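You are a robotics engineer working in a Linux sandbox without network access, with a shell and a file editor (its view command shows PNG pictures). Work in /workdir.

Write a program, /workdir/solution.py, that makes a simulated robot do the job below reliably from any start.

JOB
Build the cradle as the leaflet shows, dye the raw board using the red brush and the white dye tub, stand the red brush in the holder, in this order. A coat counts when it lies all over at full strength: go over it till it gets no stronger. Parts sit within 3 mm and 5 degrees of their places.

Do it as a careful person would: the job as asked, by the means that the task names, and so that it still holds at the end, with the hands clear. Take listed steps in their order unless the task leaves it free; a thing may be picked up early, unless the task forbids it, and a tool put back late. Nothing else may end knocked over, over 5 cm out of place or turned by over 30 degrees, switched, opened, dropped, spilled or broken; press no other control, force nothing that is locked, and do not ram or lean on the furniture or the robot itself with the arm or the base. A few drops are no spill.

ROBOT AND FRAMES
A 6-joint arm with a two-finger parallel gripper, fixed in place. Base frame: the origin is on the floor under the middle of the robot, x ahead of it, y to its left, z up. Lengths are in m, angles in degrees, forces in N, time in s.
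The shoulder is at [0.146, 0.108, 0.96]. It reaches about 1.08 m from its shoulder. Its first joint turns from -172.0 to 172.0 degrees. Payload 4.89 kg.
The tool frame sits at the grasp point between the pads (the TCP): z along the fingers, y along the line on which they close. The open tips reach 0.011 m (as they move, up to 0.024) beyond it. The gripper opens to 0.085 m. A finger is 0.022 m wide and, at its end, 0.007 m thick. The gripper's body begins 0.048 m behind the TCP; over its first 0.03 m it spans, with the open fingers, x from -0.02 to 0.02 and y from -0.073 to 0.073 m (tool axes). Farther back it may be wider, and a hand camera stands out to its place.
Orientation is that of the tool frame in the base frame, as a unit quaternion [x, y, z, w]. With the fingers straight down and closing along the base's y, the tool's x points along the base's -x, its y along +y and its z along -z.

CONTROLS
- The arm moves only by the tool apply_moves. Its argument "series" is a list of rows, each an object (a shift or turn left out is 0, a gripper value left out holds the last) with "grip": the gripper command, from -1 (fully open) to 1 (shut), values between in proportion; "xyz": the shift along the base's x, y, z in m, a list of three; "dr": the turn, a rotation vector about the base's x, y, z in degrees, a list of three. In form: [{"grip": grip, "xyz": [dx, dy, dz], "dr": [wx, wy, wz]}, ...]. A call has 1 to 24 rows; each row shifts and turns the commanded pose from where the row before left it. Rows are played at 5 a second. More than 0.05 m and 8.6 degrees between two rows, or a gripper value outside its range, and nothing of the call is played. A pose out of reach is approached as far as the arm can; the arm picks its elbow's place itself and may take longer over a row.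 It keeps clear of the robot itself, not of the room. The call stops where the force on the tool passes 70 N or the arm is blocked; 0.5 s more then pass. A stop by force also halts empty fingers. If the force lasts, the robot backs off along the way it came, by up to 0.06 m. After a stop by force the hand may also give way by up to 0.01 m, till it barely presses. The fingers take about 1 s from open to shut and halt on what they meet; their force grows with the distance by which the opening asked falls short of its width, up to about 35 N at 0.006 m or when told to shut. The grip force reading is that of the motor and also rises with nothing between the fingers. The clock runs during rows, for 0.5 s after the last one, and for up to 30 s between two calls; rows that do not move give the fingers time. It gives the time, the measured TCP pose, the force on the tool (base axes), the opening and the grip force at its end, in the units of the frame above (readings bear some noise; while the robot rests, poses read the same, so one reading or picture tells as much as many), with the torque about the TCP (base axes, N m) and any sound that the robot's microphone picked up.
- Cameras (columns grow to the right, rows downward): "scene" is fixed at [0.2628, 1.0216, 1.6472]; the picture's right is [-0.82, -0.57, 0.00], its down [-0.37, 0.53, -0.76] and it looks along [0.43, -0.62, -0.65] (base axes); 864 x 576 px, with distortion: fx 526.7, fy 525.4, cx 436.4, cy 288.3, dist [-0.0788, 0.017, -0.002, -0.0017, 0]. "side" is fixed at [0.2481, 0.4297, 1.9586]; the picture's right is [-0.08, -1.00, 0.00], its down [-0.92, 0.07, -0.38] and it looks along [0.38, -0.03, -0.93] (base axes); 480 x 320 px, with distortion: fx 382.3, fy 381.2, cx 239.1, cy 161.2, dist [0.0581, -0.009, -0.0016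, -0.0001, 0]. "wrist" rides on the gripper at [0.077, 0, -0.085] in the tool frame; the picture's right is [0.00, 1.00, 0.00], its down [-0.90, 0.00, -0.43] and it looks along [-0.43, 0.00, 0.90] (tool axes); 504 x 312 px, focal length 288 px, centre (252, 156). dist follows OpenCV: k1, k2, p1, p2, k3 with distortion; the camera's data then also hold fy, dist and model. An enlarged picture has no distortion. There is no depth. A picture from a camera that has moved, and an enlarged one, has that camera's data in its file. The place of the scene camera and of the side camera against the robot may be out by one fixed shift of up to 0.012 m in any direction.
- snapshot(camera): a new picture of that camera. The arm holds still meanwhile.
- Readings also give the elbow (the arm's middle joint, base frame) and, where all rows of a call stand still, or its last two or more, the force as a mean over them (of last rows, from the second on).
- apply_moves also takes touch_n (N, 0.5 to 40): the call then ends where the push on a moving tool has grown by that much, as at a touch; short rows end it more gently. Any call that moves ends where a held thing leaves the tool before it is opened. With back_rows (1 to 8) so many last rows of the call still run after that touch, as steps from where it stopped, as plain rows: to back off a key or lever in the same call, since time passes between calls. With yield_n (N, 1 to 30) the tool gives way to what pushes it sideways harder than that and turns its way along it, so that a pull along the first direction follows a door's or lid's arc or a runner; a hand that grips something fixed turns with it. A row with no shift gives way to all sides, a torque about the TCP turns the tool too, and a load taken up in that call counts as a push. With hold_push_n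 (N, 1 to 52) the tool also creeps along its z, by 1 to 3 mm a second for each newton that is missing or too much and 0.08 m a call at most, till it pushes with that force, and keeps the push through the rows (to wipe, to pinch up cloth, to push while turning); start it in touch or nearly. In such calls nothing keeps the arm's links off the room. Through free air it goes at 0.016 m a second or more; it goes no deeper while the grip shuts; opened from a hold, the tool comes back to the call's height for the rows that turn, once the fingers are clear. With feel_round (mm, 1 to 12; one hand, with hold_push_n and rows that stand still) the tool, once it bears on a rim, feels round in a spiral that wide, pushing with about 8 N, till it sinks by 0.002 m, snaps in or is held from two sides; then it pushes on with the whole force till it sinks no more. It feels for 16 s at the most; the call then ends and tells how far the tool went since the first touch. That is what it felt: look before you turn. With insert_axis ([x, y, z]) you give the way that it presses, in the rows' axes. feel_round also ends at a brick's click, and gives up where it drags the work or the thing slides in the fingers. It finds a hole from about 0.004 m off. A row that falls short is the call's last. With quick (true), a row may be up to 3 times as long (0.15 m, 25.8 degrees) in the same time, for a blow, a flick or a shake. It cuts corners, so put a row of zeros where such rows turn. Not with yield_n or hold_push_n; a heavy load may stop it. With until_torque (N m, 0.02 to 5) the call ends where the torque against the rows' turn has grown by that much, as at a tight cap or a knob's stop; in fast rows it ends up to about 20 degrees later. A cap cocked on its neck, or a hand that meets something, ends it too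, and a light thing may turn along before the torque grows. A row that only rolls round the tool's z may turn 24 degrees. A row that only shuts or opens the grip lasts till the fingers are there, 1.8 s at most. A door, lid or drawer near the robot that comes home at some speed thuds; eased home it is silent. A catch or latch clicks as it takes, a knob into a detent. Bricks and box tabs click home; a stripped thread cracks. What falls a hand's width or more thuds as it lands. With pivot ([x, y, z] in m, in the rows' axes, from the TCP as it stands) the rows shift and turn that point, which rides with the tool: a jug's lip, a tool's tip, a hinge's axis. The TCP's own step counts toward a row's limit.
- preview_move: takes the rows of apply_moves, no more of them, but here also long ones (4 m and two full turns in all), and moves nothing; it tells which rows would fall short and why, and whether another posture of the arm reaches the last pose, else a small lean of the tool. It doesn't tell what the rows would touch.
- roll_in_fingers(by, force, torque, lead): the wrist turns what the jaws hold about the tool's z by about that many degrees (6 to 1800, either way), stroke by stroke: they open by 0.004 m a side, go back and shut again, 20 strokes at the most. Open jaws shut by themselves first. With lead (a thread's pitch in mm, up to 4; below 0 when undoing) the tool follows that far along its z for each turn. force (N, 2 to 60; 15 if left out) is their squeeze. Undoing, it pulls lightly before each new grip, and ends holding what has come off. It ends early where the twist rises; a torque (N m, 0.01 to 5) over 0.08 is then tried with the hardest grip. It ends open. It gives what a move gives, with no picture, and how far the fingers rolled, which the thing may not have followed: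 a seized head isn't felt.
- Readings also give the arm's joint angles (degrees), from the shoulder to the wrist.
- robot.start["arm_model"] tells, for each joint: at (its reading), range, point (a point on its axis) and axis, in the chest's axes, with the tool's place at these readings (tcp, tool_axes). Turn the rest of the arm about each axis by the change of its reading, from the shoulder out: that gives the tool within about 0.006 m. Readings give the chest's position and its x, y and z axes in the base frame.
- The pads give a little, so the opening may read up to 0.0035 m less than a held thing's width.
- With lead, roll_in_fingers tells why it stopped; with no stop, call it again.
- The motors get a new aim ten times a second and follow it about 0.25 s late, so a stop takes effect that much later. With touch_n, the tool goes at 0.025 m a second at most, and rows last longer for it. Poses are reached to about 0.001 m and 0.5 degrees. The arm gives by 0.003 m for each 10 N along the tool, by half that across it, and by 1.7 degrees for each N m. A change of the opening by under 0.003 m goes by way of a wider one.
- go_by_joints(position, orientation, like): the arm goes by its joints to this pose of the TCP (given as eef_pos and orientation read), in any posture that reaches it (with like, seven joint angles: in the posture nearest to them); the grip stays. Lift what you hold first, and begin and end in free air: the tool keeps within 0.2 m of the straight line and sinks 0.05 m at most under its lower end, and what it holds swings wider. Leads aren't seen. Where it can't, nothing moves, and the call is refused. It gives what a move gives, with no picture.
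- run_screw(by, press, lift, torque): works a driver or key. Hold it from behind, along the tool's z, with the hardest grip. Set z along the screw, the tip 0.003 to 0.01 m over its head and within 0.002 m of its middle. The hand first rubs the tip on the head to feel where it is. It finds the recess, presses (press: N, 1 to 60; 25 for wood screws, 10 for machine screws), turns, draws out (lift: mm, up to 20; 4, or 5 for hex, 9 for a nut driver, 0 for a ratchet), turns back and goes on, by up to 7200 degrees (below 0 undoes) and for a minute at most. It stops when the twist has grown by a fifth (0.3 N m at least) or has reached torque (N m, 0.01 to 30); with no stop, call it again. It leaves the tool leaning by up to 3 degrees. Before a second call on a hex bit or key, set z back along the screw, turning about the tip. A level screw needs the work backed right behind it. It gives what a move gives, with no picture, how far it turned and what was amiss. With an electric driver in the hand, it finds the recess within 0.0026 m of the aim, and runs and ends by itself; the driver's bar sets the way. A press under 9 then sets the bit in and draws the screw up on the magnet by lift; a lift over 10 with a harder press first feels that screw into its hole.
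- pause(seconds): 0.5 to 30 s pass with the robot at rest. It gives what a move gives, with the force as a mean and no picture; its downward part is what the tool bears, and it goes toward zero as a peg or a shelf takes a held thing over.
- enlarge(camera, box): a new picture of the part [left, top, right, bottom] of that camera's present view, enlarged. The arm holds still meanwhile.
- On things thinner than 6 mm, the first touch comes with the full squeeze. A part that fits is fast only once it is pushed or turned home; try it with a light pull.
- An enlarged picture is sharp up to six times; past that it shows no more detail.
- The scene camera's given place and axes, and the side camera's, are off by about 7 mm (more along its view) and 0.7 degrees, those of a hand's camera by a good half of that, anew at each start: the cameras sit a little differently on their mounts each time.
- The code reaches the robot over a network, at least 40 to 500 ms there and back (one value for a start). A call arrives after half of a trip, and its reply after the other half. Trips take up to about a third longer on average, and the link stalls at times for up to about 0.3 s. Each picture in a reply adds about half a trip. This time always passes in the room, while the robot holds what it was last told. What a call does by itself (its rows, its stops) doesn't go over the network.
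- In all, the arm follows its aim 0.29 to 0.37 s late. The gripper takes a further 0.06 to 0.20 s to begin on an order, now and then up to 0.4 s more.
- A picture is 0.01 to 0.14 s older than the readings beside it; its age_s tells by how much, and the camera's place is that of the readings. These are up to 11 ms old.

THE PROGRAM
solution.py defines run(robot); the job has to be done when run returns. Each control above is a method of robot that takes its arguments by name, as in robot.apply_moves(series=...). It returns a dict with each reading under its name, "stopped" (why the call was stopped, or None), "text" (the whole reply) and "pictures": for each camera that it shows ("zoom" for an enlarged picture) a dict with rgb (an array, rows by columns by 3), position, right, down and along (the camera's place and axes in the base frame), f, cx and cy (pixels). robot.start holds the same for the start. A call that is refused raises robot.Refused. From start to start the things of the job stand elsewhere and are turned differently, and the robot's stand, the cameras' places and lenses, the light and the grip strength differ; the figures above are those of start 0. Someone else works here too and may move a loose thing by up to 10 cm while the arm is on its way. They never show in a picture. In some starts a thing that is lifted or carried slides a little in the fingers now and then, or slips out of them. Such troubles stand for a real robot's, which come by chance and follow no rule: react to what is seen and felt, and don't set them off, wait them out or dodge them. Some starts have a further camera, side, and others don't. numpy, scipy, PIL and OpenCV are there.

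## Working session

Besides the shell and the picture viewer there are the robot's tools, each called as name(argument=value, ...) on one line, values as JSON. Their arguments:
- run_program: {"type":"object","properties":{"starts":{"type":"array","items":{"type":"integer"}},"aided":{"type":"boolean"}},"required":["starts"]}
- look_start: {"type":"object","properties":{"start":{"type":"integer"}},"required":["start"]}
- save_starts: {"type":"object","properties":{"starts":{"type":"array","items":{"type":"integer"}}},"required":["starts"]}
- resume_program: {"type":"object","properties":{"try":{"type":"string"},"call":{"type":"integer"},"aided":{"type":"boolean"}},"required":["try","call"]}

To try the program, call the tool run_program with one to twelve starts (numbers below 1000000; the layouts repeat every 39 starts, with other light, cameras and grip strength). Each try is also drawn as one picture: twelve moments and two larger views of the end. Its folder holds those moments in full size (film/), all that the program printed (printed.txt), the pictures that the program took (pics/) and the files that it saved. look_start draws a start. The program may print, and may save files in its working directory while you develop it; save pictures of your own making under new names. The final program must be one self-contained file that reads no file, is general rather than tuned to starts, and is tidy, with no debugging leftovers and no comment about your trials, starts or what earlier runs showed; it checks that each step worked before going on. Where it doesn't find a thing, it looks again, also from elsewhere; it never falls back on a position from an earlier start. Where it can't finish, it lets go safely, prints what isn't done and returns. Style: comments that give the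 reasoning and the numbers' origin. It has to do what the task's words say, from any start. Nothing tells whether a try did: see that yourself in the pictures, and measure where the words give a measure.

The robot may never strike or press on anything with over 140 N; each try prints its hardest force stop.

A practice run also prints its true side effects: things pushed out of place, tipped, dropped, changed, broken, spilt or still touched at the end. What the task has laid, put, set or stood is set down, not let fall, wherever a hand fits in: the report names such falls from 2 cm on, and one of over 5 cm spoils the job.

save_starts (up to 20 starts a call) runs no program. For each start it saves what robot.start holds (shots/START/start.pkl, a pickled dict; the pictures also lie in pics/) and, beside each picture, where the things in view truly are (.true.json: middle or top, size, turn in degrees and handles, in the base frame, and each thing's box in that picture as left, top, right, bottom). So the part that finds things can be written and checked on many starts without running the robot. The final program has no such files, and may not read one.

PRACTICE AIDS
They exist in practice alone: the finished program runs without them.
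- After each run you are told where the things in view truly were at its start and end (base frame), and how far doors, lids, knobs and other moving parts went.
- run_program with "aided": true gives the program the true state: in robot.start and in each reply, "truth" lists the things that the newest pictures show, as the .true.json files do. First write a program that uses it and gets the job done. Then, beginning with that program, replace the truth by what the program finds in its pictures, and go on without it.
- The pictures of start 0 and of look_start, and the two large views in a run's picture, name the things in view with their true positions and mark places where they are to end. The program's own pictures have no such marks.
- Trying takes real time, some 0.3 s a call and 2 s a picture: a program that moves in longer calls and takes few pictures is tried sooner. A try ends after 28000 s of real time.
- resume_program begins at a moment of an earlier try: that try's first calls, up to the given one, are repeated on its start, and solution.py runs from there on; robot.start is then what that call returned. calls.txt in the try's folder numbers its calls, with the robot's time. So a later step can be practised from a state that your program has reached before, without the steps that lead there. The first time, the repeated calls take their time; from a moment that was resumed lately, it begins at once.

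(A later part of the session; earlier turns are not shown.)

```bash
cd /workdir && cat dev/src/50_scout.py
```

```text
# ---------------------------------------------------------------- keeping track of the things
PARTS = (BEARER, BAR, BOARD)
BENCH_WHITE = (-190, 190), (-1, 0.08), (-0.45, 1)
HALF_TURN = flat((0, 0, 0), 180)
CERTAIN = 1.2  # a search scores edges and tint, each up to 1
# Yaws and tilts of three views of one place; the second set sees what lies behind something.
ROUND = (-45, (28, 0)), (0, (0, -15)), (45, (-28, 0))
BEYOND = (150, (20, 0)), (150, (0, 15)), (150, (-20, 0))
# Rows of survey poses (x, z and the y's), high over everything on the bench; the second is a second look.
SWEEPS = ((0.55, 1.25, (-0.2, 0.15, 0.5)), (0.62, 1.22, (0.55, 0.27, -0.03, -0.33)))


class Scout:
    """Moves the hand about and knows where the things are."""

    def __init__(self, robot):
        self.arm = Arm(robot)
        self.eye = Eye(robot, self.arm)
        self.plan = Planner(self.arm, self.eye)
        self.things = self.plan.things
        self.held = self.grasp = None  # the thing in the fingers, and the tool's pose in its frame

    def all_of(self, *shapes):
        return [thing for thing in self.things if thing.shape in shapes]

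    def others(self, thing):
        """The boxes of all other things whose places are known."""
        hulls = [other.hull for other in self.things if other is not thing and not other.unsure]
        return np.concatenate([self.plan.fixtures] + hulls)

    def top_of(self, part):
        """The uppermost of the parts that are stacked on this one, or else itself."""
        above = [other for other in self.all_of(*PARTS) if other is not self.held and not other.unsure
                 and other.centre[2] > part.centre[2] + 0.005 and gaps(part.hull, other.hull).min() < 0.002]
        return self.top_of(above[0]) if above else part

    def moving(self):
        hand = hand_boxes(self.arm.opening)
        return np.concatenate([hand, inv(self.grasp) @ self.held.shape.hull]) if self.held else hand

    def travel(self, end):
        load = (inv(self.grasp) @ self.held.shape.middle)[:3, 3] if self.held else None
        self.arm.follow(self.plan.route(end, self.moving(), self.plan.obstacles(self.held), load))

    def missing(self, thing, frame, views):
        """Whether the views have that pose in plain sight and do not show the thing's tint there."""
        core, likeness = apply(frame, thing.shape.core), []
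        for view in views:
            camera = view.camera[:3, 3]
            steep = unit(camera - core)[:, 2] > 0.75  # at a slant the tub's wall hides the dye
            plain = steep & ~blocked(camera, core, self.others(thing))
            like = self.eye.tinted(thing.shape.tint, [view], core)
            likeness += list(like[plain & np.isfinite(like)])
        return len(likeness) > 0.5 * len(core) and np.mean(likeness) < 0.25

    def look(self):
        """Takes a picture, and notes any loose thing that is not where it should be in it."""
        view = self.eye.look()
        if self.held:
            self.held.frame = self.arm.tool @ inv(self.grasp)
        for thing in self.all_of(TUB, BRUSH, *PARTS):
            if thing is not self.held and thing is self.top_of(thing) and self.missing(thing, thing.frame, [view]):
                thing.unsure = True
        return view

    def look_at(self, target, distance, yaw, tilt=(0, 0)):
        self.travel(self.plan.viewpoint(np.asarray(target), distance, yaw, self.moving(), tilt))
        return self.look()

    def look_round(self, target, distance, sides=ROUND):
        """Three views from different sides, which together give heights and tilts."""
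        return [self.look_at(target, distance, yaw, tilt) for yaw, tilt in sides]

    def go_aloft(self, x, y, z):
        """To a place high over the bench, facing it. Before anything is known the hand is high up already."""
        end = pose((x, y, z), (0, -15, 0)) @ DOWN
        if self.things:
            self.travel(end)
        else:
            self.arm.follow(self.arm.line(self.arm.tool, end) + [end])

    def sweep(self, x, z, places):
        views = []
        for y in places:
            self.go_aloft(x, y, z)
            views.append(self.look())
        return views

    def skim(self):
        """Views from low over the bench's front, where the hand's shade takes the glare off light wood."""
        views = []
        for place in apply(self.plan.origin, [(u, 0.1, 0) for u in np.arange(-0.6, 0.5, 0.15)]):
            with contextlib.suppress(NoWay):
                views.append(self.look_at(place, 0.3, 0))
        return views

    def possible(self, shape, frame, covers):
        """Whether a thing can lie at that pose: on something and in nothing, but for the error of measuring."""
        large = covers[np.linalg.norm(covers[:, :3, :3], axis=1).max(1) > 0.01]  # dowels do go into a bearer
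        return (gaps(frame @ shape.solid[:1], large).min() > -0.006
                and gaps(frame @ shape.solid, self.strip(height=-100)[None]).min() > -0.008
                and gaps(frame @ shape.hull, np.concatenate([covers, self.plan.ground])).min() < 0.008)

    def search(self, shape, views, region, rests, give, covers):
        """Looks for a shape in a region (a box), in any yaw and in postures near those given.

        Gives a score and the best pose, or 0 and None.
        Where `give` allows no change of height, the shape stands on the bench.
        """
        eye, found = self.eye, [(0, None)]
        for rest in rests:
            anchor = apply(rest, shape.core.mean(0))
            seeds = apply(region, eye.random.uniform(-1, 1, (60000, 3)))
            if not give[2]:
                seeds[:, 2] = self.plan.bench + anchor[2]
            seeds = seeds[eye.tinted(shape.tint, views, seeds) > 0.4]
            seeds = seeds[~inside(seeds, swollen(covers, 0.002))]
            if not len(seeds):
                continue
            count = 10000
            lean = eye.random.standard_t(2, (count, 3)).clip(-8, 8) * give[3:] * (1.5, 1.5, 0)
            frames = (flat(seeds[eye.random.integers(len(seeds), size=count)], eye.random.uniform(0, 360, count))
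                      @ pose(turn=lean) @ pose(-anchor) @ rest)
            for frame in eye.climb(shape, views, frames, give)[:6]:
                for reach in (6, 3):
                    frame, borne = eye.fit(shape, frame, views, give, covers, reach)
                frame, extra = self.orient(shape, frame, views, covers)
                match = eye.match(shape, views, frame)
                if borne > shape.enough and match > 0.25 and (shape is PLATE or self.possible(shape, frame, covers)):
                    found.append((borne + match + extra, frame))
        return max(found, key=lambda item: item[0])

    def orient(self, shape, frame, views, covers):
        """Turns a nail bar so that its row of four nails is where the model has it; says how plainly they show."""
        if shape is not BAR:
            return frame, 0
        ways = frame, frame @ HALF_TURN
        shown = np.array([[self.eye.nails_shown(way, view, covers) for way in ways] for view in views])
        # Seen along the bar, the nails of a row run together and both ways look alike; such views have no say.
        # From above the right way shows ten times as plainly as the wrong one.
        telling = shown.max(1) > 2 * shown.min(1) + 0.01
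        return ways[shown[telling].sum(0).argmax()], 2 * shown.mean(0).max()

    def strip(self, back=90, height=1):
        """The part of the bench that is worked on, from its front edge to so many mm behind the plate's middle."""
        return self.plan.origin @ boxes((-750, 650, -back, self.plan.front / MM, 0, height))[0]

    def lay_out(self, plate, views):
        """Goes by the plate from here on, and finds how far the bench's white top reaches in front of it."""
        self.plan.lay_out(plate.frame)
        depths = np.arange(0.1, 0.4, 0.005)
        lines = apply(plate.frame, [(u, v, 0) for v in depths for u in np.arange(-0.5, 0.5, 0.01)])
        white = np.nan_to_num(self.eye.tinted(BENCH_WHITE, views, lines)).reshape(len(depths), -1).mean(1)
        self.plan.front = depths[white > 0.6 * white.max()].max()

    def discover(self, shape, looks, region, rest, give):
        """Finds one more thing of that shape, in the views of the first of the looks that shows it."""
        for views in (look() for look in looks):
            _, frame = self.search(shape, views, region, [rest], give, self.others(None))
            if frame is not None and (shape is not TUB or self.is_white(frame, views)):
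                self.things.append(Thing(shape, frame))
                return self.things[-1]
        raise Trouble(f"did not find the {shape.name}")

    def is_white(self, tub, views):
        """Whether a vessel's rim is about as light as the bench, unlike that of the dark pot."""
        rim = apply(tub, circle(0.042, 0.056, 24))
        lightness = np.concatenate([sample(view.colour, view.project(rim))[:, 2] for view in views])
        return np.nanmedian(lightness) - self.eye.white[2] > -0.7

    def survey(self):
        """Finds everything, and on the way the camera's true place on the hand."""
        x, z, _ = SWEEPS[0]
        self.go_aloft(x, self.arm.tool[1, 3], z)  # outward first: close to the shoulder, the robot is in its own way
        views = self.sweep(*SWEEPS[0])
        # Further looks are taken only when a thing is missed.
        looks = [lambda: views, functools.cache(lambda: views + self.sweep(*SWEEPS[1]))]
        self.eye.balance(views)
        plate = self.discover(PLATE, looks, boxes((400, 1100, -500, 900, 720, 900))[0], np.eye(4), FLOATING)
        if plate.frame[0, 1] > 0:
            plate.frame = plate.frame @ HALF_TURN
        self.eye.balance_on(plate.frame, views)
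        self.lay_out(plate, views)
        # What stands tall has to be known before the hand comes lower.
        self.discover(LEAFLET, looks, self.strip(), PROPPED, SLIDING)
        holder = self.discover(HOLDER, looks, self.strip(), np.eye(4), SLIDING)
        brush = Thing(BRUSH, holder.frame @ IN_HOLDER)
        self.things.append(brush)
        # Seen from opposite sides and at a slant, the plate shows every error in the camera's given place.
        close = [self.look_at(plate.place, 0.32, yaw, tilt) for yaw, tilt in (
            (90, (25, 0)), (90, (0, 0)), (0, (0, -20)), (-90, (0, 0)), (-90, (-25, 0)))]
        # The bench's height is not yet known well enough to tell what it hides.
        before, covers = self.plan.bench, np.concatenate([thing.hull for thing in self.all_of(LEAFLET, HOLDER)])
        for reach in (10, 10, 3):
            plate.frame, borne = self.eye.fit(PLATE, plate.frame, views + close, FLOATING, covers, reach,
                                              calibrate=True)
        if borne < 0.65:  # with only two of the plate's sides matched it comes to 0.55
            raise Trouble("could not calibrate the camera on the plate")
        self.lay_out(plate, views)
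        for thing in self.all_of(LEAFLET, HOLDER):
            thing.frame = raised(thing.frame, self.plan.bench - before)
            thing.frame = self.eye.fit(thing.shape, thing.frame, views + close, SLIDING, self.others(thing), 6)[0]
        brush.frame, brush.unsure = holder.frame @ IN_HOLDER, False
        looks.insert(1, functools.cache(self.skim))
        for shape in (TUB, BOARD, BEARER, BEARER, BAR, BAR):
            self.discover(shape, looks, self.strip(), np.eye(4), SLIDING)

    def sighted(self, thing, views, give):
        """The pose at which the views show a thing near its last place, or None."""
        shape, covers = thing.shape, self.others(thing)
        slide = 0.1 if abs(thing.frame[2, 0]) < 0.2 else 0  # what lies flat may have been pushed along
        frame, borne = self.eye.track(shape, thing.frame, views, give, covers, 6, roam=give, slide=slide)
        # A plain fit stands even if it collides with where a neighbour is thought to be.
        fits = borne > 0.8 or (borne > shape.enough and self.possible(shape, frame, covers))
        return self.orient(shape, frame, views, covers)[0] if fits and not self.missing(thing, frame, views) else None

    def confirm(self, thing, views, give):
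        """Gives a thing's pose in the views; where they do not show it, it has to be searched for."""
        core = apply(thing.frame, thing.shape.core)
        if np.isfinite(self.eye.tinted(thing.shape.tint, views, core)).mean() < 0.2:
            return thing.frame  # too little of it is in the pictures to tell
        frame = self.sighted(thing, views, give)
        thing.unsure = frame is None
        if thing.unsure:
            raise Trouble(f"the {thing.shape.name} is not where it was")
        return frame

    def locate(self, thing, views, give=SLIDING):
        thing.frame = self.confirm(thing, views, give)

    def hunt(self, thing, views, region):
        """Searches a region for a loose thing, lying in any way that it can."""
        shape, covers = thing.shape, self.others(thing)
        if shape not in (BRUSH, *PARTS):
            return self.search(shape, views, region, [np.eye(4)], SLIDING, covers)
        rests = [about_length(shape, 90 * k) for k in range({BOARD: 1, BRUSH: 2}.get(shape, 4))]
        score, frame = self.search(shape, views, region, rests + [ON_TIP] * (shape is BRUSH), TUMBLING, covers)
        if frame is None:
            return 0, None
        if shape is BEARER:
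            frame = self.which_face(frame, views, covers)
        # What seems to lie a little in the bench lies on it, and what lies nearly flat on it lies quite flat.
        frame = raised(frame, np.clip(self.plan.bench - lowest(frame @ shape.hull), 0, 0.004))
        level = resting(shape, squared(frame), self.plan.bench)
        if abs(apply(level @ shape.hull, CORNERS) - apply(frame @ shape.hull, CORNERS)).max() < 0.003:
            frame = self.eye.fit(shape, level, views, SLIDING, covers, 2)[0]
        return score, frame

    def which_face(self, frame, views, covers):
        """A bearer is nearly square: of the ways it can lie along a line, takes that with most edges borne out."""
        upright, ways = np.degrees(np.arctan2(-frame[2, 1], frame[2, 2])), []
        for roll in (0, *(upright + np.arange(0, 360, 90))):
            turned = frame @ about_length(BEARER, roll)
            for reach in (6, 3):
                turned = self.eye.fit(BEARER, turned, views, TUMBLING, covers, reach)[0]
            # An edge that does not show counts against it, and those of the notches count four times.
            whole, notches = ((self.eye.borne_out(shape, turned, views, covers) - 0.6).sum()
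                              for shape in (BEARER, NOTCHES))
            ways.append((whole + 3 * notches, turned))
        return max(ways, key=lambda way: way[0])[1]

    def find_again(self, thing):
        """Searches for a thing that was moved or has fallen: first around its last place, then everywhere."""
        centre, found = np.append(thing.centre[:2], self.plan.bench + 0.03), [(0, None)]
        x, y, _ = apply(inv(self.plan.origin), centre) / MM
        near = self.plan.origin @ boxes((x - 200, x + 200, max(y - 200, -220), y + 200, 0, 160))[0]

        def examined(score, frame):  # what was seen from afar is only a hint
            if frame is None:
                return 0, None
            views = self.look_round(apply(frame, thing.shape.middle[:3, 3]), 0.28)
            return self.hunt(thing, views, swollen(frame @ thing.shape.hull, 0.03)[0])

        def nearby(sides):
            views = self.look_round(centre, 0.32, sides)
            stayed = self.sighted(thing, views, LEANING if thing.shape is BRUSH else SLIDING)
            if stayed is not None and thing.shape in PARTS and abs(stayed[2, 0]) > 0.99:
                return np.inf, stayed  # it still stands on its end, as it was set down
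            score, frame = self.hunt(thing, views, near)
            if frame is None:  # the search by colour misses what is half hidden
                return (0, None) if stayed is None else (CERTAIN, stayed)
            return (score, frame) if np.linalg.norm(frame[:2, 3] - centre[:2]) < 0.1 else examined(score, frame)

        def everywhere(sweep):
            views = self.sweep(*sweep) if sweep else self.skim()
            return examined(*self.hunt(thing, views, self.strip(back=220, height=150)))

        for way, poses in [(nearby, ROUND), (nearby, BEYOND)] + [(everywhere, sweep) for sweep in (*SWEEPS, None)]:
            with contextlib.suppress(NoWay):
                found.append(way(poses))
            score, frame = max(found, key=lambda item: item[0])
            if score > CERTAIN:
                break
        if frame is None:
            raise Trouble(f"did not find the {thing.shape.name} again")
        thing.frame, thing.unsure = frame, False
```

```bash
cd /workdir && cat dev/src/35_eye.py
```

```text
# ---------------------------------------------------------------- seeing
# How far a fit may move a thing: shifts (m) and turns (degrees) about its middle, along the base's axes.
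SLIDING = np.array([0.010, 0.010, 0, 0, 0, 5])
FLOATING = np.array([0.010, 0.010, 0.010, 0, 0, 5])
TUMBLING = np.array([0.010, 0.010, 0.010, 5, 5, 5])
LEANING = 0.4 * TUMBLING
MOUNT_ERROR = np.array([0.003, 0.003, 0.006, 0.4, 0.4, 0.4])  # as the robot's data sheet gives it
CORNERS = np.array(list(itertools.product((-1, 1), repeat=3)))


def colours(rgb):
    """log(R / G), log(G / B) and log lightness: a colour cast only shifts them."""
    logs = np.log(cv2.GaussianBlur(rgb.astype(np.float32), (0, 0), 0.8) + 4)
    return np.dstack([logs[..., 0] - logs[..., 1], logs[..., 1] - logs[..., 2], logs.mean(2)])


def sample(image, pixels):
    """The image's values at those (column, row) places; NaN outside it."""
    flat_pixels = pixels.reshape(-1, 2).astype(np.float32)
    padded = np.resize(flat_pixels, (len(flat_pixels) // 1000 + 1, 1000, 2))  # remap wants short rows
    values = cv2.remap(image, padded, None, cv2.INTER_LINEAR, borderValue=(np.nan,) * 4)
    return values.reshape(-1, *image.shape[2:])[:len(flat_pixels)].reshape(pixels.shape[:-1] + image.shape[2:])


def camera_of(picture):
    axes = Rotation.from_matrix(np.column_stack([picture["right"], picture["down"], picture["along"]]))
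    return pose(picture["position"], axes.as_rotvec(degrees=True))


class View:
    """A picture from the hand's camera, with the fingers blanked out."""

    def __init__(self, eye, picture, opening):
        self.eye, self.rgb = eye, picture["rgb"]
        self.given = camera_of(picture)
        self.focal = picture["f"]
        self.centre = np.array([picture["cx"], picture["cy"]]) - 0.5
        fingers = np.zeros(self.rgb.shape[:2], np.uint8)
        for corners in apply(inv(eye.mount) @ hand_boxes(opening)[3:], CORNERS):
            if corners[:, 2].min() > 0.005:
                cv2.fillConvexPoly(fingers, cv2.convexHull(self.pixels(corners).astype(np.int32)), 1)
        self.blank = np.where(cv2.dilate(fingers, np.ones((7, 7))), np.nan, 0).astype(np.float32)
        self.colour = colours(self.rgb) + self.blank[..., None]
        self.clipped = cv2.GaussianBlur(self.rgb, (0, 0), 0.8) > 247
        # For edges: lightness and two colour differences, weighted to show wood against a grey as clearly.
        mix = np.array([[1, 1, 1], [6, -6, 0], [0, 6, -6]], np.float32) / 3
        self.signal = cv2.GaussianBlur(self.rgb.astype(np.float32), (0, 0), 0.6) @ mix.T + self.blank[..., None]
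        self.maps = {}

    @property
    def camera(self):
        return self.given @ self.eye.correction

    def pixels(self, seen):
        return self.focal * seen[..., :2] / np.maximum(seen[..., 2:], 1e-3) + self.centre

    def project(self, points):
        return self.pixels(apply(inv(self.camera), points))

    def likeness(self, tint):
        """For each pixel, from 0 to 1, how well it fits a tint."""
        key = tint, tuple(self.eye.white)
        if key not in self.maps:
            red, yellow, lightness = np.moveaxis(self.colour - self.eye.white, 2, 0)
            # In a bright picture only white clips in blue. Where wood clips in green, its yellow (0.2 in full)
            # reads too low; where it clips at all, its hue could be that of any wood.
            yellow = np.where(self.clipped[..., 1], np.maximum(yellow, np.clip(3 * yellow, 0, 0.2)), yellow)
            yellow = np.where(self.clipped[..., 2], 0, yellow)
            red = np.where(self.clipped.any(2), yellow / np.tan(np.radians(max(np.mean(tint[0]), 45))), red)
            values = np.degrees(np.arctan2(yellow, red)), np.hypot(red, yellow), lightness
            self.maps[key] = np.prod([np.clip(0.5 + np.minimum(value - low, high - value) / soft, 0, 1)
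                                      for value, (low, high), soft in zip(values, tint, (6, 0.05, 0.3))], axis=0)
        return self.maps[key]

    def outline(self, shape, frame, covers):
        """The edge points in sight, in the shape's frame; their tangents; and which have the background beside them."""
        eye = apply(inv(frame), self.camera[:3, 3])
        point, one, other, widths = shape.edges.transpose(1, 0, 2)
        tangent, sight = np.cross(one, other), unit(eye - point)
        facing = np.column_stack([(one * sight).sum(1), (other * sight).sum(1)])
        rim = facing.min(1) < 0
        # The two edges of a face that shows as a sliver, only a pixel or two wide, run into each other.
        shows = facing * widths[:, :2].clip(0.012, 0.06) * self.focal / np.linalg.norm(eye - point, axis=1)[:, None]
        keep = np.where(rim, shows.max(1) > 1.2, shows.min(1) > 2.4) & (abs((tangent * sight).sum(1)) < 0.995)
        outward = unit(np.cross(tangent, sight))
        outward *= np.sign((outward * (one + other)).sum(1))[:, None]
        outward[~rim] = unit(one + other)[~rim]
        screens = np.concatenate([shape.solid, inv(frame) @ swollen(covers, 0.0015)])
        keep[keep] = ~blocked(eye, (point + 3e-4 * (one + other))[keep], screens)
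        return (point + FILLET * (outward - one - other))[keep], tangent[keep], outward[keep], rim[keep]

    def find_edges(self, shape, frame, covers, reach):
        """Searches across each edge point, `reach` pixels either way, for the strongest step in the picture.

        Gives the points, their normals in the picture, the steps' places along these, and their strengths.
        """
        point, tangent, outward, rim = self.outline(shape, frame, covers)
        at = self.project(apply(frame, point))
        along = unit(self.project(apply(frame, point + MM * tangent)) - at)
        normal = along[:, ::-1] * (1, -1)
        normal *= np.sign(((self.project(apply(frame, point + MM * outward)) - at) * normal).sum(1))[:, None]
        offsets = np.arange(-reach - 1.5, reach + 1.6, 0.5)
        across = at[:, None] + offsets[:, None] * normal[:, None]
        profile = np.mean([sample(self.signal, across + s * along[:, None]) for s in (-1, 0, 1)], axis=0)
        step = np.linalg.norm(profile[:, 2:] - profile[:, :-2], axis=2) / (profile[:, :, :1].mean(1) + 20)
        peak = (step[:, 1:-1] >= step[:, :-2]) & (step[:, 1:-1] > step[:, 2:])
        # At a rim the thing's tint should end; elsewhere any step counts, the nearer the better.
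        like = np.nan_to_num(sample(self.likeness(shape.tint), across))
        ends = np.clip(like[:, :-4] - like[:, 4:], 0, 1) * rim[:, None]
        merit = np.sqrt(step[:, 1:-1]) * peak * (1 + 2 * ends) * np.exp(-0.5 * (offsets[2:-2] / (reach + 0.5)) ** 2)
        seen = np.nonzero(np.isfinite(step).all(1))[0]
        best = merit[seen].argmax(1)
        before, top, after = (step[seen, best + k] for k in range(3))
        shift = offsets[best + 2] + 0.25 * np.clip((after - before) / (2 * top - before - after + 1e-9), -1, 1)
        strength = np.clip(top / 0.05, 0, 1) ** 2 * peak[seen, best]  # grain and noise make steps of about 0.01
        return point[seen], normal[seen], (at[seen] * normal[seen]).sum(1) + shift, strength


class Eye:
    """Finds things in views: roughly by their tint, then finely by their edges."""

    def __init__(self, robot, arm):
        self.robot, self.arm = robot, arm
        self.given_mount = inv(arm.tool) @ camera_of(robot.start["pictures"]["wrist"])
        self.correction = np.eye(4)
        self.white = np.zeros(3, np.float32)
        self.random = np.random.default_rng(0)

    @property
    def mount(self):
        return self.given_mount @ self.correction

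    def look(self):
        return View(self, self.robot.snapshot(camera="wrist")["pictures"]["wrist"], self.arm.opening)

    def balance(self, views):
        """Takes the bench, the largest light and nearly grey area, for white."""
        colour = np.concatenate([view.colour.reshape(-1, 3) for view in views])
        clipped = np.concatenate([view.clipped.any(2).ravel() for view in views])
        for limit in (0.25, 0.15, 0.1):  # grey is what is near the cast found so far
            grey = np.linalg.norm((colour - self.white)[:, :2], axis=1) < limit
            sound = colour[grey & ~clipped]  # a clipped pixel tells nothing of the cast
            self.white[:2] = np.median(sound[sound[:, 2] > np.percentile(sound[:, 2], 60), :2], axis=0)
            self.white[2] = np.nanpercentile(colour[grey | clipped, 2], 80)

    def balance_on(self, plate, views):
        """The more of the pictures is clipped, the more white is told from the plate, which is too dark to clip."""
        top = apply(plate, PLATE.core * (0.7, 0.7, 1))
        colour = np.nanmedian(np.concatenate([sample(view.colour, view.project(top)) for view in views]), axis=0)
        share = np.mean([view.clipped.any(2) for view in views])
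        self.white += min(share / 0.2, 1) * (colour - PLATE_COLOUR - self.white)

    def tinted(self, tint, views, points):
        """From 0 to 1, how well all views that see a point agree that it has the tint; NaN if none sees it."""
        logs = np.log(0.1 + 0.9 * np.array([sample(view.likeness(tint), view.project(points)) for view in views]))
        count = np.isfinite(logs).sum(0)
        return np.where(count, (np.exp(np.nansum(logs, axis=0) / np.maximum(count, 1)) - 0.1) / 0.9, np.nan)

    def match(self, shape, views, frames):
        """Near 1 for poses with the tint inside the outline and not around it."""
        core, shell = (self.tinted(shape.tint, views, apply(frames, probes)) for probes in (shape.core, shape.shell))
        return np.nan_to_num(core, nan=0.3).mean(-1) - 0.7 * np.nan_to_num(shell, nan=0.3).mean(-1)

    @staticmethod
    def nudged(shape, frame, change, pivot=None):
        """The pose shifted along and turned about the pivot's axes; by default the base's, at its middle."""
        if pivot is None:
            pivot = pose(apply(frame, shape.core.mean(0)))
        return pivot @ pose(change[..., :3], change[..., 3:]) @ inv(pivot) @ frame

    def climb(self, shape, views, frames, give, pivot=None):
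        """Lets the best-matching of the poses climb, each by itself; gives those that end apart, best first."""
        score = np.concatenate([self.match(shape, views, part) for part in np.array_split(frames, 10)])
        frames = frames[np.argsort(-score)]
        # Of nearly equal poses only the best goes on, so that one look-alike cannot crowd out the thing.
        cells = np.round(np.column_stack([frames[:, :3, 3] / (3 * give[:3].max()), 2 * frames[:, :3, 0]]))
        frames = frames[np.sort(np.unique(cells, axis=0, return_index=True)[1])[:40]]
        for scale in np.geomspace(1.2, 0.1, 12):
            change = self.random.normal(size=(len(frames), 16, 6)) * give * scale
            change[:, 0] = 0
            tries = np.array([self.nudged(shape, frame, steps, pivot) for frame, steps in zip(frames, change)])
            score = self.match(shape, views, tries)
            frames, score = tries[range(len(frames)), score.argmax(1)], score.max(1)
        distinct = []
        for frame in frames[np.argsort(-score)]:
            if all(np.linalg.norm(frame[:3, 3] - other[:3, 3]) > 0.008 for other in distinct):
                distinct.append(frame)
        return distinct

    def fit(self, shape, frame, views, give, covers, reach=4, pivot=None, calibrate=False):
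        """Fits the shape's edges to the views; gives the pose and the share of edges that the views bear out.

        With `calibrate` the camera's place on the hand is fitted along with it.
        """
        scale = np.concatenate([give, MOUNT_ERROR * calibrate])
        free = np.nonzero(scale)[0]
        before = self.correction

        def placed(x):
            self.correction = before @ pose((x * scale)[6:9], (x * scale)[9:])
            return self.nudged(shape, frame, (x * scale)[:6], pivot)

        def misses(x):
            moved = placed(x)
            return np.concatenate([(view.project(apply(moved, point)) * normal).sum(1) - found
                                   for view, (point, normal, found, _) in zip(views, edges)])

        x = np.zeros(12)
        for pixels in (reach, reach, max(reach / 2, 2), 2, 1.5):
            edges = [view.find_edges(shape, placed(x), covers, pixels) for view in views]
            strength = np.concatenate([edge[3] for edge in edges])
            if len(strength) < 12:
                return placed(0 * x), 0.0
            miss = misses(x)
            slopes = np.column_stack([(misses(x + 0.01 * np.eye(12)[k]) - miss) / 0.01 for k in free])
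            step = np.zeros(len(free))
            for tolerance in pixels * np.array([1, 0.5, 0.33, 0.33]):
                # Neighbouring points err alike, so each counts as if it were good to only a pixel.
                weighted = slopes.T * strength / (1 + ((miss + slopes @ step) / tolerance) ** 2)
                step = -np.linalg.solve(weighted @ slopes + np.eye(len(free)), weighted @ miss + x[free])
            x[free] += step
        borne = self.borne_out(shape, placed(x), views, covers)
        return placed(x), float(borne.sum() / max(len(borne), 12))

    @staticmethod
    def borne_out(shape, frame, views, covers):
        """For each edge point in sight, from 0 to 1, how well it shows within 0.8 pixels or, close up, 0.5 mm."""
        borne = []
        for view in views:
            point, normal, found, strength = view.find_edges(shape, frame, covers, 1.5)
            point = apply(frame, point)
            slack = np.maximum(0.8, 0.0005 * view.focal / np.linalg.norm(point - view.camera[:3, 3], axis=1))
            borne.append(strength * np.exp(-0.5 * (((view.project(point) * normal).sum(1) - found) / slack) ** 2))
        return np.concatenate(borne)

    def track(self, shape, frame, views, give, covers, reach, roam, slide, pivot=None):
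        """A fit that also tries poses farther off than the edges lead, unless it is plainly right.

        These are some multiples of `roam` away, above all downward, or, as long edges fit all along their line,
        slid by up to `slide`.
        """
        fits = [max((self.fit(shape, frame, views, give, covers, pixels, pivot) for pixels in (reach, reach / 3)),
                    key=lambda fit: fit[1])]
        if fits[0][1] > shape.enough + 0.35:
            return fits[0]
        shown = self.borne_out(shape, fits[0][0], views, covers).sum()
        near = self.nudged(shape, frame, 2 * roam * self.random.standard_t(3, (3000, 6)).clip(-6, 6), pivot)
        slid = fits[0][0] @ pose(np.outer(np.linspace(-slide, slide, 200), (1, 0, 0)))
        starts = [start for poses in (near, slid) for start in self.climb(shape, views, poses, roam, pivot)[:4]]
        for start in starts + [raised(frame, -times * roam[2]) for times in (2, 4, 6) if roam[2]]:
            moved, borne = self.fit(shape, start, views, give, covers, reach, pivot)
            # To count it has to be clearly better, and not just have its missing edges out of sight.
            if self.borne_out(shape, moved, views, covers).sum() > shown + 4:
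                fits.append((moved, borne - 0.1))
        return max(fits, key=lambda fit: fit[1])

    @staticmethod
    def nails_shown(frame, view, covers):
        """How much darker than their surroundings the places are where a bar at this pose has its nails."""
        points = apply(frame, NAILS)
        points = points[~blocked(view.camera[:3, 3], points, np.concatenate([frame @ BAR.solid, covers]))]
        thin = cv2.morphologyEx(colours(view.rgb)[..., 2], cv2.MORPH_BLACKHAT, np.ones((7, 7)))
        return np.nansum(sample(thin + view.blank, view.project(points))) / len(NAILS)
```

```bash
cd /workdir && cat dev/src/20_shapes.py dev/src/90_dev.py dev/t3.py dev/t37.py
```

```text
# ---------------------------------------------------------------- the things
# Sizes were measured in calibrated pictures. A tint gives the ranges of hue (degrees), saturation and
# lightness of a material against the bench's white (see View); shading hardly changes the hue.
PLATE_BROWN = (24, 54), (0.09, 0.24), (-1.5, -0.25)
PLATE_COLOUR = np.array([0.118, 0.110, -0.6])  # the middle of that tint, as `colours` gives it
BEARER_PINK = (41, 53), (0.18, 0.6), (-2.0, 0.4)
BOARD_YELLOW = (55, 72), (0.17, 0.75), (-1.3, 0.4)  # raw or dyed
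BAR_OLIVE = (53, 70), (0.21, 0.48), (-1.9, -0.12)
PRINT_BROWN = (35, 70), (0.10, 0.55), (-2.5, -0.5)
RED = (-12, 22), (0.3, 3.0), (-4.0, -0.2)
FILLET = 0.001  # all edges are rounded by about this radius


def inside(points, solid):
    return (abs(apply(inv(solid), points)) < 1).all(2).any(0)


def edges_of(solid, spacing):
    """Points on the outer edges of a union of boxes, with the normals and the widths of the two faces at each."""
    found = []
    for box, along, a, b in itertools.product(solid, range(3), (-1, 1), (-1, 1)):
        half, first, second = (box[:3, (along + k) % 3] for k in range(3))
        step = spacing if np.linalg.norm(half) > 0.03 else spacing / 2  # short edges are worth more
        count = max(int(2 * np.linalg.norm(half) / step), 1)
        for s in (np.arange(count) + 0.5) * 2 / count - 1:
            found.append([box[:3, 3] + s * half + a * first + b * second, unit(a * first), unit(b * second),
                          2 * np.linalg.norm([second, first, half], axis=1)])
    point, one, other, _ = np.transpose(found, (1, 0, 2))
    seam = inside(point + 1e-4 * (one - other), solid) | inside(point + 1e-4 * (other - one), solid)
    return np.array(found)[~seam]


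def circle(radius, height, count):
    angle = np.arange(count) * 2 * np.pi / count
    return np.column_stack([radius * np.cos(angle), radius * np.sin(angle), np.full(count, height)])


class Shape:
    """A kind of thing: origin in the middle of its foot, x along it, z up; spans in mm."""

    def __init__(self, name, tint, spans, extras=(), tinted=slice(None), spacing=0.005):
        self.name, self.tint = name, tint
        self.enough = 0.5  # the share of its edges that pictures must bear out; a true fit has about 0.8
        self.solid = boxes(*spans)
        self.hull = boxes(*spans, *extras)  # with pins and nails, which are too thin to outline
        self.edges = edges_of(self.solid, spacing)
        reach = abs(self.solid[:, :3, :3]).sum(2) + abs(self.solid[:, :3, 3])
        self.size = reach.max(0) * (2, 2, 1)
        self.middle = pose((0, 0, self.size[2] / 2))
        # The search by colour probes just inside and just outside the edges of what bears the tint.
        probes = edges_of(self.solid[tinted], spacing)
        probes = probes[np.random.default_rng(0).permutation(len(probes))[:60]]
        outward = (probes[:, 1] + probes[:, 2]) * np.minimum(self.solid[0].diagonal()[:3], 0.003)
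        self.core, self.shell = probes[:, 0] - outward, probes[:, 0] + 1.3 * outward
        self.core[::4] = (self.core[::4] + self.solid[tinted][:, :3, 3].mean(0)) / 2


def mirrored(*spans):
    return [(side * x0, side * x1, *rest) for x0, x1, *rest in spans for side in (-1, 1)]


PLATE = Shape("plate", PLATE_BROWN, [(-130, 130, -72, 72, 0, 8)],
              mirrored((56, 64, 38, 46, 8, 23), (56, 64, -46, -38, 8, 23)))
PLATE.hull = PLATE.hull[1:]  # its dowels alone: the planner counts the plate itself to the bench
BEARER = Shape("bearer", BEARER_PINK, [(-125, 125, -11.9, 11.9, 0, 15), (-79, 79, -11.9, 11.9, 15, 22.8)]
               + mirrored((110.7, 125, -11.9, 11.9, 15, 22.8)))
NOTCHES = copy.copy(BEARER)  # only they tell which face a bearer lies on
NOTCHES.edges = BEARER.edges[abs(abs(BEARER.edges[:, 0, 0]) - 0.095) < 0.017]
BAR = Shape("nail bar", BAR_OLIVE, [(-68, 68, -14.9, 14.9, 5, 18), (-29, 29, -14.9, 14.9, 0, 5)]
            + mirrored((55, 68, -14.9, 14.9, 0, 5)), [(-38, 38, -7, 7, 18, 36)])
NAILS = MM * np.array([(x, 6 if x % 24 == 0 else -6, z) for x in range(-36, 37, 12) for z in (23, 27, 31)])
BOARD = Shape("board", BOARD_YELLOW, [(-111.8, 111.8, -27.9, 27.9, 0, 15.8)])
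HOLDER = Shape("holder", BAR_OLIVE, mirrored((16.5, 30, -21, 21, 0, 61))
               + [(-16.5, 16.5, 8.5, 21, 0, 61), (-16.5, 16.5, -21, -8.5, 0, 61)])

# The brush lies flat in its own frame: handle, ferrule, bristles. The handle's outline is then widened to its profile.
BRUSH = Shape("red brush", RED,
              [(-16, 82.5, -5, 5, 0.2, 11.8), (-44, -16, -13.5, 13.5, 0.2, 11.8), (-82.5, -44, -13, 13, 1.2, 10.8)],
              [(-16, 0, -12, 12, 0, 12), (0, 82.5, -7.5, 7.5, 0, 12)], tinted=slice(1))
for _points in (BRUSH.edges[:, 0], BRUSH.core, BRUSH.shell):
    _points[:, 1] *= np.interp(_points[:, 0] / MM, (-15.9, -5, 10, 54, 82.5), (12, 12, 5.7, 7.7, 5.2), left=5) / 5
BRUSH.enough = 0.38  # it is rounder than its model
TIP = (-0.0825, 0, 0.006)
ON_TIP = pose(turn=(0, -90, 0)) @ pose(np.negative(TIP))  # the brush upright on its bristles
IN_HOLDER = flat((0, 0, 0.004), 90) @ ON_TIP

# The tub is round: it shows as a disc of dye, 40 mm in radius and 38 mm high, inside a white rim of 44 mm.
TUB = Shape("white dye tub", RED, [(-28, 28, -28, 28, 0, 38)])
TUB.hull = np.concatenate([TUB.solid, flat((0, 0, 0), np.arange(0, 360, 45)) @ boxes((40, 44, -18, 18, 0, 56))])
TUB.edges = np.concatenate([
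    np.stack([circle(radius, 0.056, 48), circle(0, 1, 48), circle(side, 0, 48), np.full((48, 3), 0.012)], axis=1)
    for radius, side in ((0.044, 1), (0.040, -1))])
TUB.core = np.concatenate([circle(0.030, 0.050, 24), circle(0.012, 0.050, 8)])
TUB.shell = circle(0.046, 0.056, 24)
TUB.enough = 0.33  # the rim's outer edge hardly shows against the white bench

# The leaflet is known by its dark view "from above"; its frame lies in the sheet, which leans back on a stand.
LEAFLET = Shape("leaflet", PRINT_BROWN, [(75, 197, 35, 102, -0.2, 0), (-211, 211, 0, 306, -1, -0.5)],
                [(-211, 211, 0, 306, -60, 0)], tinted=slice(1))
PROPPED = pose(turn=(75, 0, 0))


class Thing:
    def __init__(self, shape, frame):
        self.shape, self.frame = shape, frame
        self.unsure = False  # it may no longer be where it was last seen
        self.fell = False  # it slipped out of the fingers and has not been set down since

    @property
    def place(self):
        return self.frame[:3, 3]

    @property
    def centre(self):
        return apply(self.frame, self.shape.middle[:3, 3])

    @property
    def hull(self):
        return self.frame @ self.shape.hull


Lost=Trouble
import pickle as _pk, time as _time, traceback as _tb
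LOG=[]; J=[None]; STOP_AFTER=None
def _truth_of(t,T,off):
    c=apply(t.frame,(0,0,{BEARER:.012,BAR:.018,BOARD:.0083,BRUSH:.006,TUB:.028}.get(t.shape,0)))
    c2=[x for x in T if 'centre' in x and x['name'] in {BEARER:['notched bearer'],BAR:['short nail bar'],BOARD:['raw board'],BRUSH:['red brush'],TUB:['white dye tub']}.get(t.shape,[])]
    if not c2: return ''
    x=min(c2,key=lambda x:np.linalg.norm(c-x['centre'])); yaw=wrap(yaw_of(t.frame)-x['yaw']-(90 if t.shape is BAR else 0))
    if t.shape is not BAR: yaw=wrap(2*yaw)/2
    tilt=np.degrees(np.arccos(np.clip(t.frame[2,0 if t.shape is BRUSH else 2],-1,1)))
    return f"err {((c-x['centre'])*1000).round(1)}"+('' if t.shape in(TUB,BRUSH) else f" yaw {yaw:.1f}")+(f" tilt {tilt:.0f}/{x['tilt']}" if x['tilt'] or tilt>1.5 else '')
def _err(t): return f"{t.shape.name} {_truth_of(t,LOG[-1]['truth'] or [],0)}"
_look=Eye.look
def _dev_look(self):
    import sys
    r=self.robot.snapshot(camera='wrist'); p=dict(r['pictures']['wrist']); v=View(self,p,self.arm.opening); rgb=p.pop('rgb'); p['png']=cv2.imencode('.png',rgb[:,:,::-1])[1]; j=J[0]
    f=sys._getframe(2)
    while f.f_code.co_name in('look_at','look_round','<listcomp>','wrapped','look'): f=f.f_back
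    LOG.append(dict(tag=f.f_code.co_name,cam='wrist',pic=p,reading={k:x for k,x in self.arm.reading.items() if k not in('pictures','text','truth')},truth=r.get('truth'),things=[(t.shape.name,t.frame.copy(),t.unsure) for t in j.things],
        held=None if not j.held else (j.held.shape.name,j.grasp.copy()),correction=self.correction.copy(),white=self.white.copy(),mount=self.given_mount,origin=j.plan.origin))
    v.index=len(LOG)-1
    return v
Eye.look=_dev_look
def _wrap(cls,name,before=None,after=None):
    f=getattr(cls,name)
    def wrapped(self,*a,**k):
        b=before(self,*a,**k) if before else None; r=f(self,*a,**k)
        if after: after(self,r,b,*a,**k)
        return r
    setattr(cls,name,wrapped)
_Q=[0]
_wrap(Eye,'fit',after=lambda s,r,b,*a,**k:_Q.__setitem__(0,r[1]))
_wrap(Scout,'survey',after=lambda s,r,b:print('survey',s.plan.origin[:3,3].round(4),round(yaw_of(s.plan.origin),2),'cam',(s.eye.correction[:3,3]*1000).round(1),turn_of(s.eye.correction).round(2),'front',round(s.plan.front,3),
   *[f"\n   {t.shape.name} {(apply(inv(s.plan.origin),t.place)*1000).round(1)} {yaw_of(t.frame):.1f} {_truth_of(t,[x for e in LOG[:3] for x in e['truth'] or []],0)}" for t in s.things[1:]]))
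_wrap(Eye,'track',after=lambda s,r,b,*a,**k:_Q.__setitem__(0,r[1]))
_wrap(Scout,'sighted',after=lambda s,r,b,t,v,*a:print(f"   sight #{v[-1].index}/{len(v)} q{_Q[0]:.2f}",_err(Thing(t.shape,r)) if r is not None else t.shape.name+' NONE '+_err(t)))
def _limit(s,*a):
    if s.arm.reading['clock']>LIMIT[0]: raise KeyboardInterrupt('dev time limit')
LIMIT=[1500]
_wrap(Job,'step',before=_limit)
_wrap(Scout,'find_again',before=lambda s,t:print('find_again',t.shape.name,t.place.round(3),'#',len(LOG)),after=lambda s,r,b,t:print(f'   found q{_Q[0]:.2f}',t.place.round(3),_err(t)))
_wrap(Handler,'take',before=lambda s,p,g:print(f"take {p.shape.name} t={s.arm.reading['clock']} cost {g.cost:.1f} roll {g.roll} w {g.width:.3f} at {(g.frame[:3,3]*1000).round()} z {(p.frame@g.frame)[:3,2].round(2)}"))
_wrap(Handler,'measure_hold',before=lambda s,**k:s.grasp.copy(),after=lambda s,r,b,**k:print(f"   hold #{r.index} q{_Q[0]:.2f} moved {((b@inv(s.grasp))[:3,3]*1000).round(1)} {turn_of(b@inv(s.grasp)).round(1)}",_err(s.held)))
_wrap(Handler,'feel_about',before=lambda s,g:(s.arm.tool,s.arm.reading['clock']),after=lambda s,r,b,g:print(f"   felt {r} at {(g[:3,:3].T@(s.arm.tool-b[0])[:3,3]*1000).round(1)} in {s.arm.reading['clock']-b[1]:.0f}s F {s.arm.force}"))
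_wrap(Handler,'seat',after=lambda s,r,b,g:print(f"   seat {r} left {(s.arm.tool-g@s.grasp)[2,3]*1000:.1f} F {s.arm.force}"))
_wrap(Handler,'press_home',after=lambda s,r,b,g:print(f"   pressed left {r*1000:.1f} off {((s.arm.tool@inv(s.grasp)-g)[:2,3]*1000).round(1)} F {s.arm.force}"))
_wrap(Job,'measure_coat',after=lambda s,r,b,bd:print(f'   coat #{len(LOG)-1}',((r-(s.shades[0] if s.shades else 0))*100).round().filled(-99).astype(int).tolist()))
_wrap(Job,'paint',before=lambda s,b,l:_F.clear(),after=lambda s,r,b,*a:print('   paint F',_F[-16:]))
_F=[]
_wrap(Arm,'play',after=lambda s,r,b,*a,**k:_F.append(round(float(s.force[2]),1)))
_run=run; _init=Job.__init__
def _dev_init(self,robot): J[0]=self; _init(self,robot)
Job.__init__=_dev_init
def run(robot):
    t=_time.process_time()
    with open('log.txt','w') as f, contextlib.redirect_stdout(f):
        try: _run(robot)
        except BaseException: print(_tb.format_exc().rstrip())
    T=open('log.txt').read(); print(T.split('\n')[-2][:100],'| setbacks',T.count('Setback'))
    _pk.dump(LOG,open('log.pkl','wb'))
_wrap(Planner,'way_to_slide',after=lambda s,r,b,p:print('slide',r[0].shape.name,'self' if r[0] is p else 'other',(apply(inv(r[0].frame),r[1][:3,3])*1000).round(),r[1][:3,2].round(2),(r[2][:3,3]*1000).round()))
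_wrap(Planner,'by_way_of',after=lambda s,r,b,*a:print('   staged',round(r[0].cost,1),None if r[1] is None else (apply(inv(s.origin),r[1][:3,3])*1000).round()))
_wrap(Handler,'attainable',after=lambda s,r,b,g:np.linalg.norm(turn_of(r@inv(g)))>1 and print('   tipped',np.linalg.norm(turn_of(r@inv(g))).round()))
_work=Job.work
def _dev_work(s):
    try: return _work(s)
    except Trouble: raise
    except Exception: print(_tb.format_exc()); raise
Job.work=_dev_work
# replay of hunts on look_round triples of a log: every loose thing near the middle is searched as if lost
import sys,time; sys.path[:0]=['.','dev']
import lg,pickle,solution as S
from solution import *
from solution import _truth_of
SH={s.name:s for s in (PLATE,LEAFLET,HOLDER,BRUSH,TUB,BOARD,BEARER,BAR)}
class R:
    def __init__(s,n): s.start=pickle.load(open(f'shots/{n%39}/start.pkl','rb'))
def state(run,e):
    j=Job(R(int(run.split('start')[1]))); j.eye.given_mount=e['mount']; j.eye.correction=e['correction']; j.eye.white=e['white']; j.plan.lay_out(e['origin']); j.plan.front=0.2
    for n,f,u in e['things']: t=Thing(SH[n],f); t.unsure=u; j.things.append(t)
    return j
def view(j,e,i=0):
    p=dict(e['pic']); p['rgb']=lg.img(e)[:,:,::-1].copy(); v=View(j.eye,p,e['reading']['gripper_width']); v.index=i; return v
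if __name__=='__main__':
    run=sys.argv[1]; L=lg.load(run)
    for i in map(int,sys.argv[2:]):
        j=state(run,L[i]); V=[view(j,L[k],k) for k in(i,i+1,i+2)]; T=[x for k in(i,i+1,i+2) for x in L[k]['truth']]
        cam=V[1].camera; c=cam[:3,3]+cam[:3,2]*(0.83-cam[2,3])/cam[2,2]
        lost=[t for t in j.things if t.unsure]
        for t in lost+[t for t in j.all_of(TUB,BRUSH,*PARTS) if not t.unsure and np.linalg.norm(t.centre[:2]-c[:2])<0.16]:
            t0=time.time(); sc,f=j.hunt(t,V,pose(c)@boxes((-200,200,-200,200,-30,130))[0])
            print(run,i,'LOST' if t.unsure else '',t.shape.name,round(float(sc),2),f'{np.linalg.norm(f[:2,3]-c[:2])*1000:.0f}mm '+_truth_of(Thing(t.shape,f),T,0) if f is not None else None,f'{time.time()-t0:.0f}s',flush=True)
            if t.unsure and f is not None and sc>CERTAIN: t.frame,t.unsure=f,False
import sys; sys.path[:0]=['.','dev']
from t3 import *
run='046_start433'; L=lg.load(run); e=L[98]
j=state(run,e); v=view(j,e); S.LOG[:]=[e]
b=j.all_of(BRUSH)[0]; covers=j.others(b)
print(b.frame.round(3))
f,q=j.eye.track(BRUSH,b.frame,[v],SLIDING,covers,6,roam=SLIDING,slide=0.1)
print(f.round(3),q,j.possible(BRUSH,f,covers),j.missing(b,f,[v]))
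print(j.eye.fit(BRUSH,b.frame,[v],SLIDING,covers,6)[1], j.eye.tinted(RED,[v],apply(f,BRUSH.core)).round(1))
c=sample(v.colour,v.project(apply(f,BRUSH.core)))-j.eye.white
print(np.degrees(np.arctan2(c[:,1],c[:,0])).round(), np.hypot(c[:,0],c[:,1]).round(1), c[:,2].round(1), j.eye.white)
```

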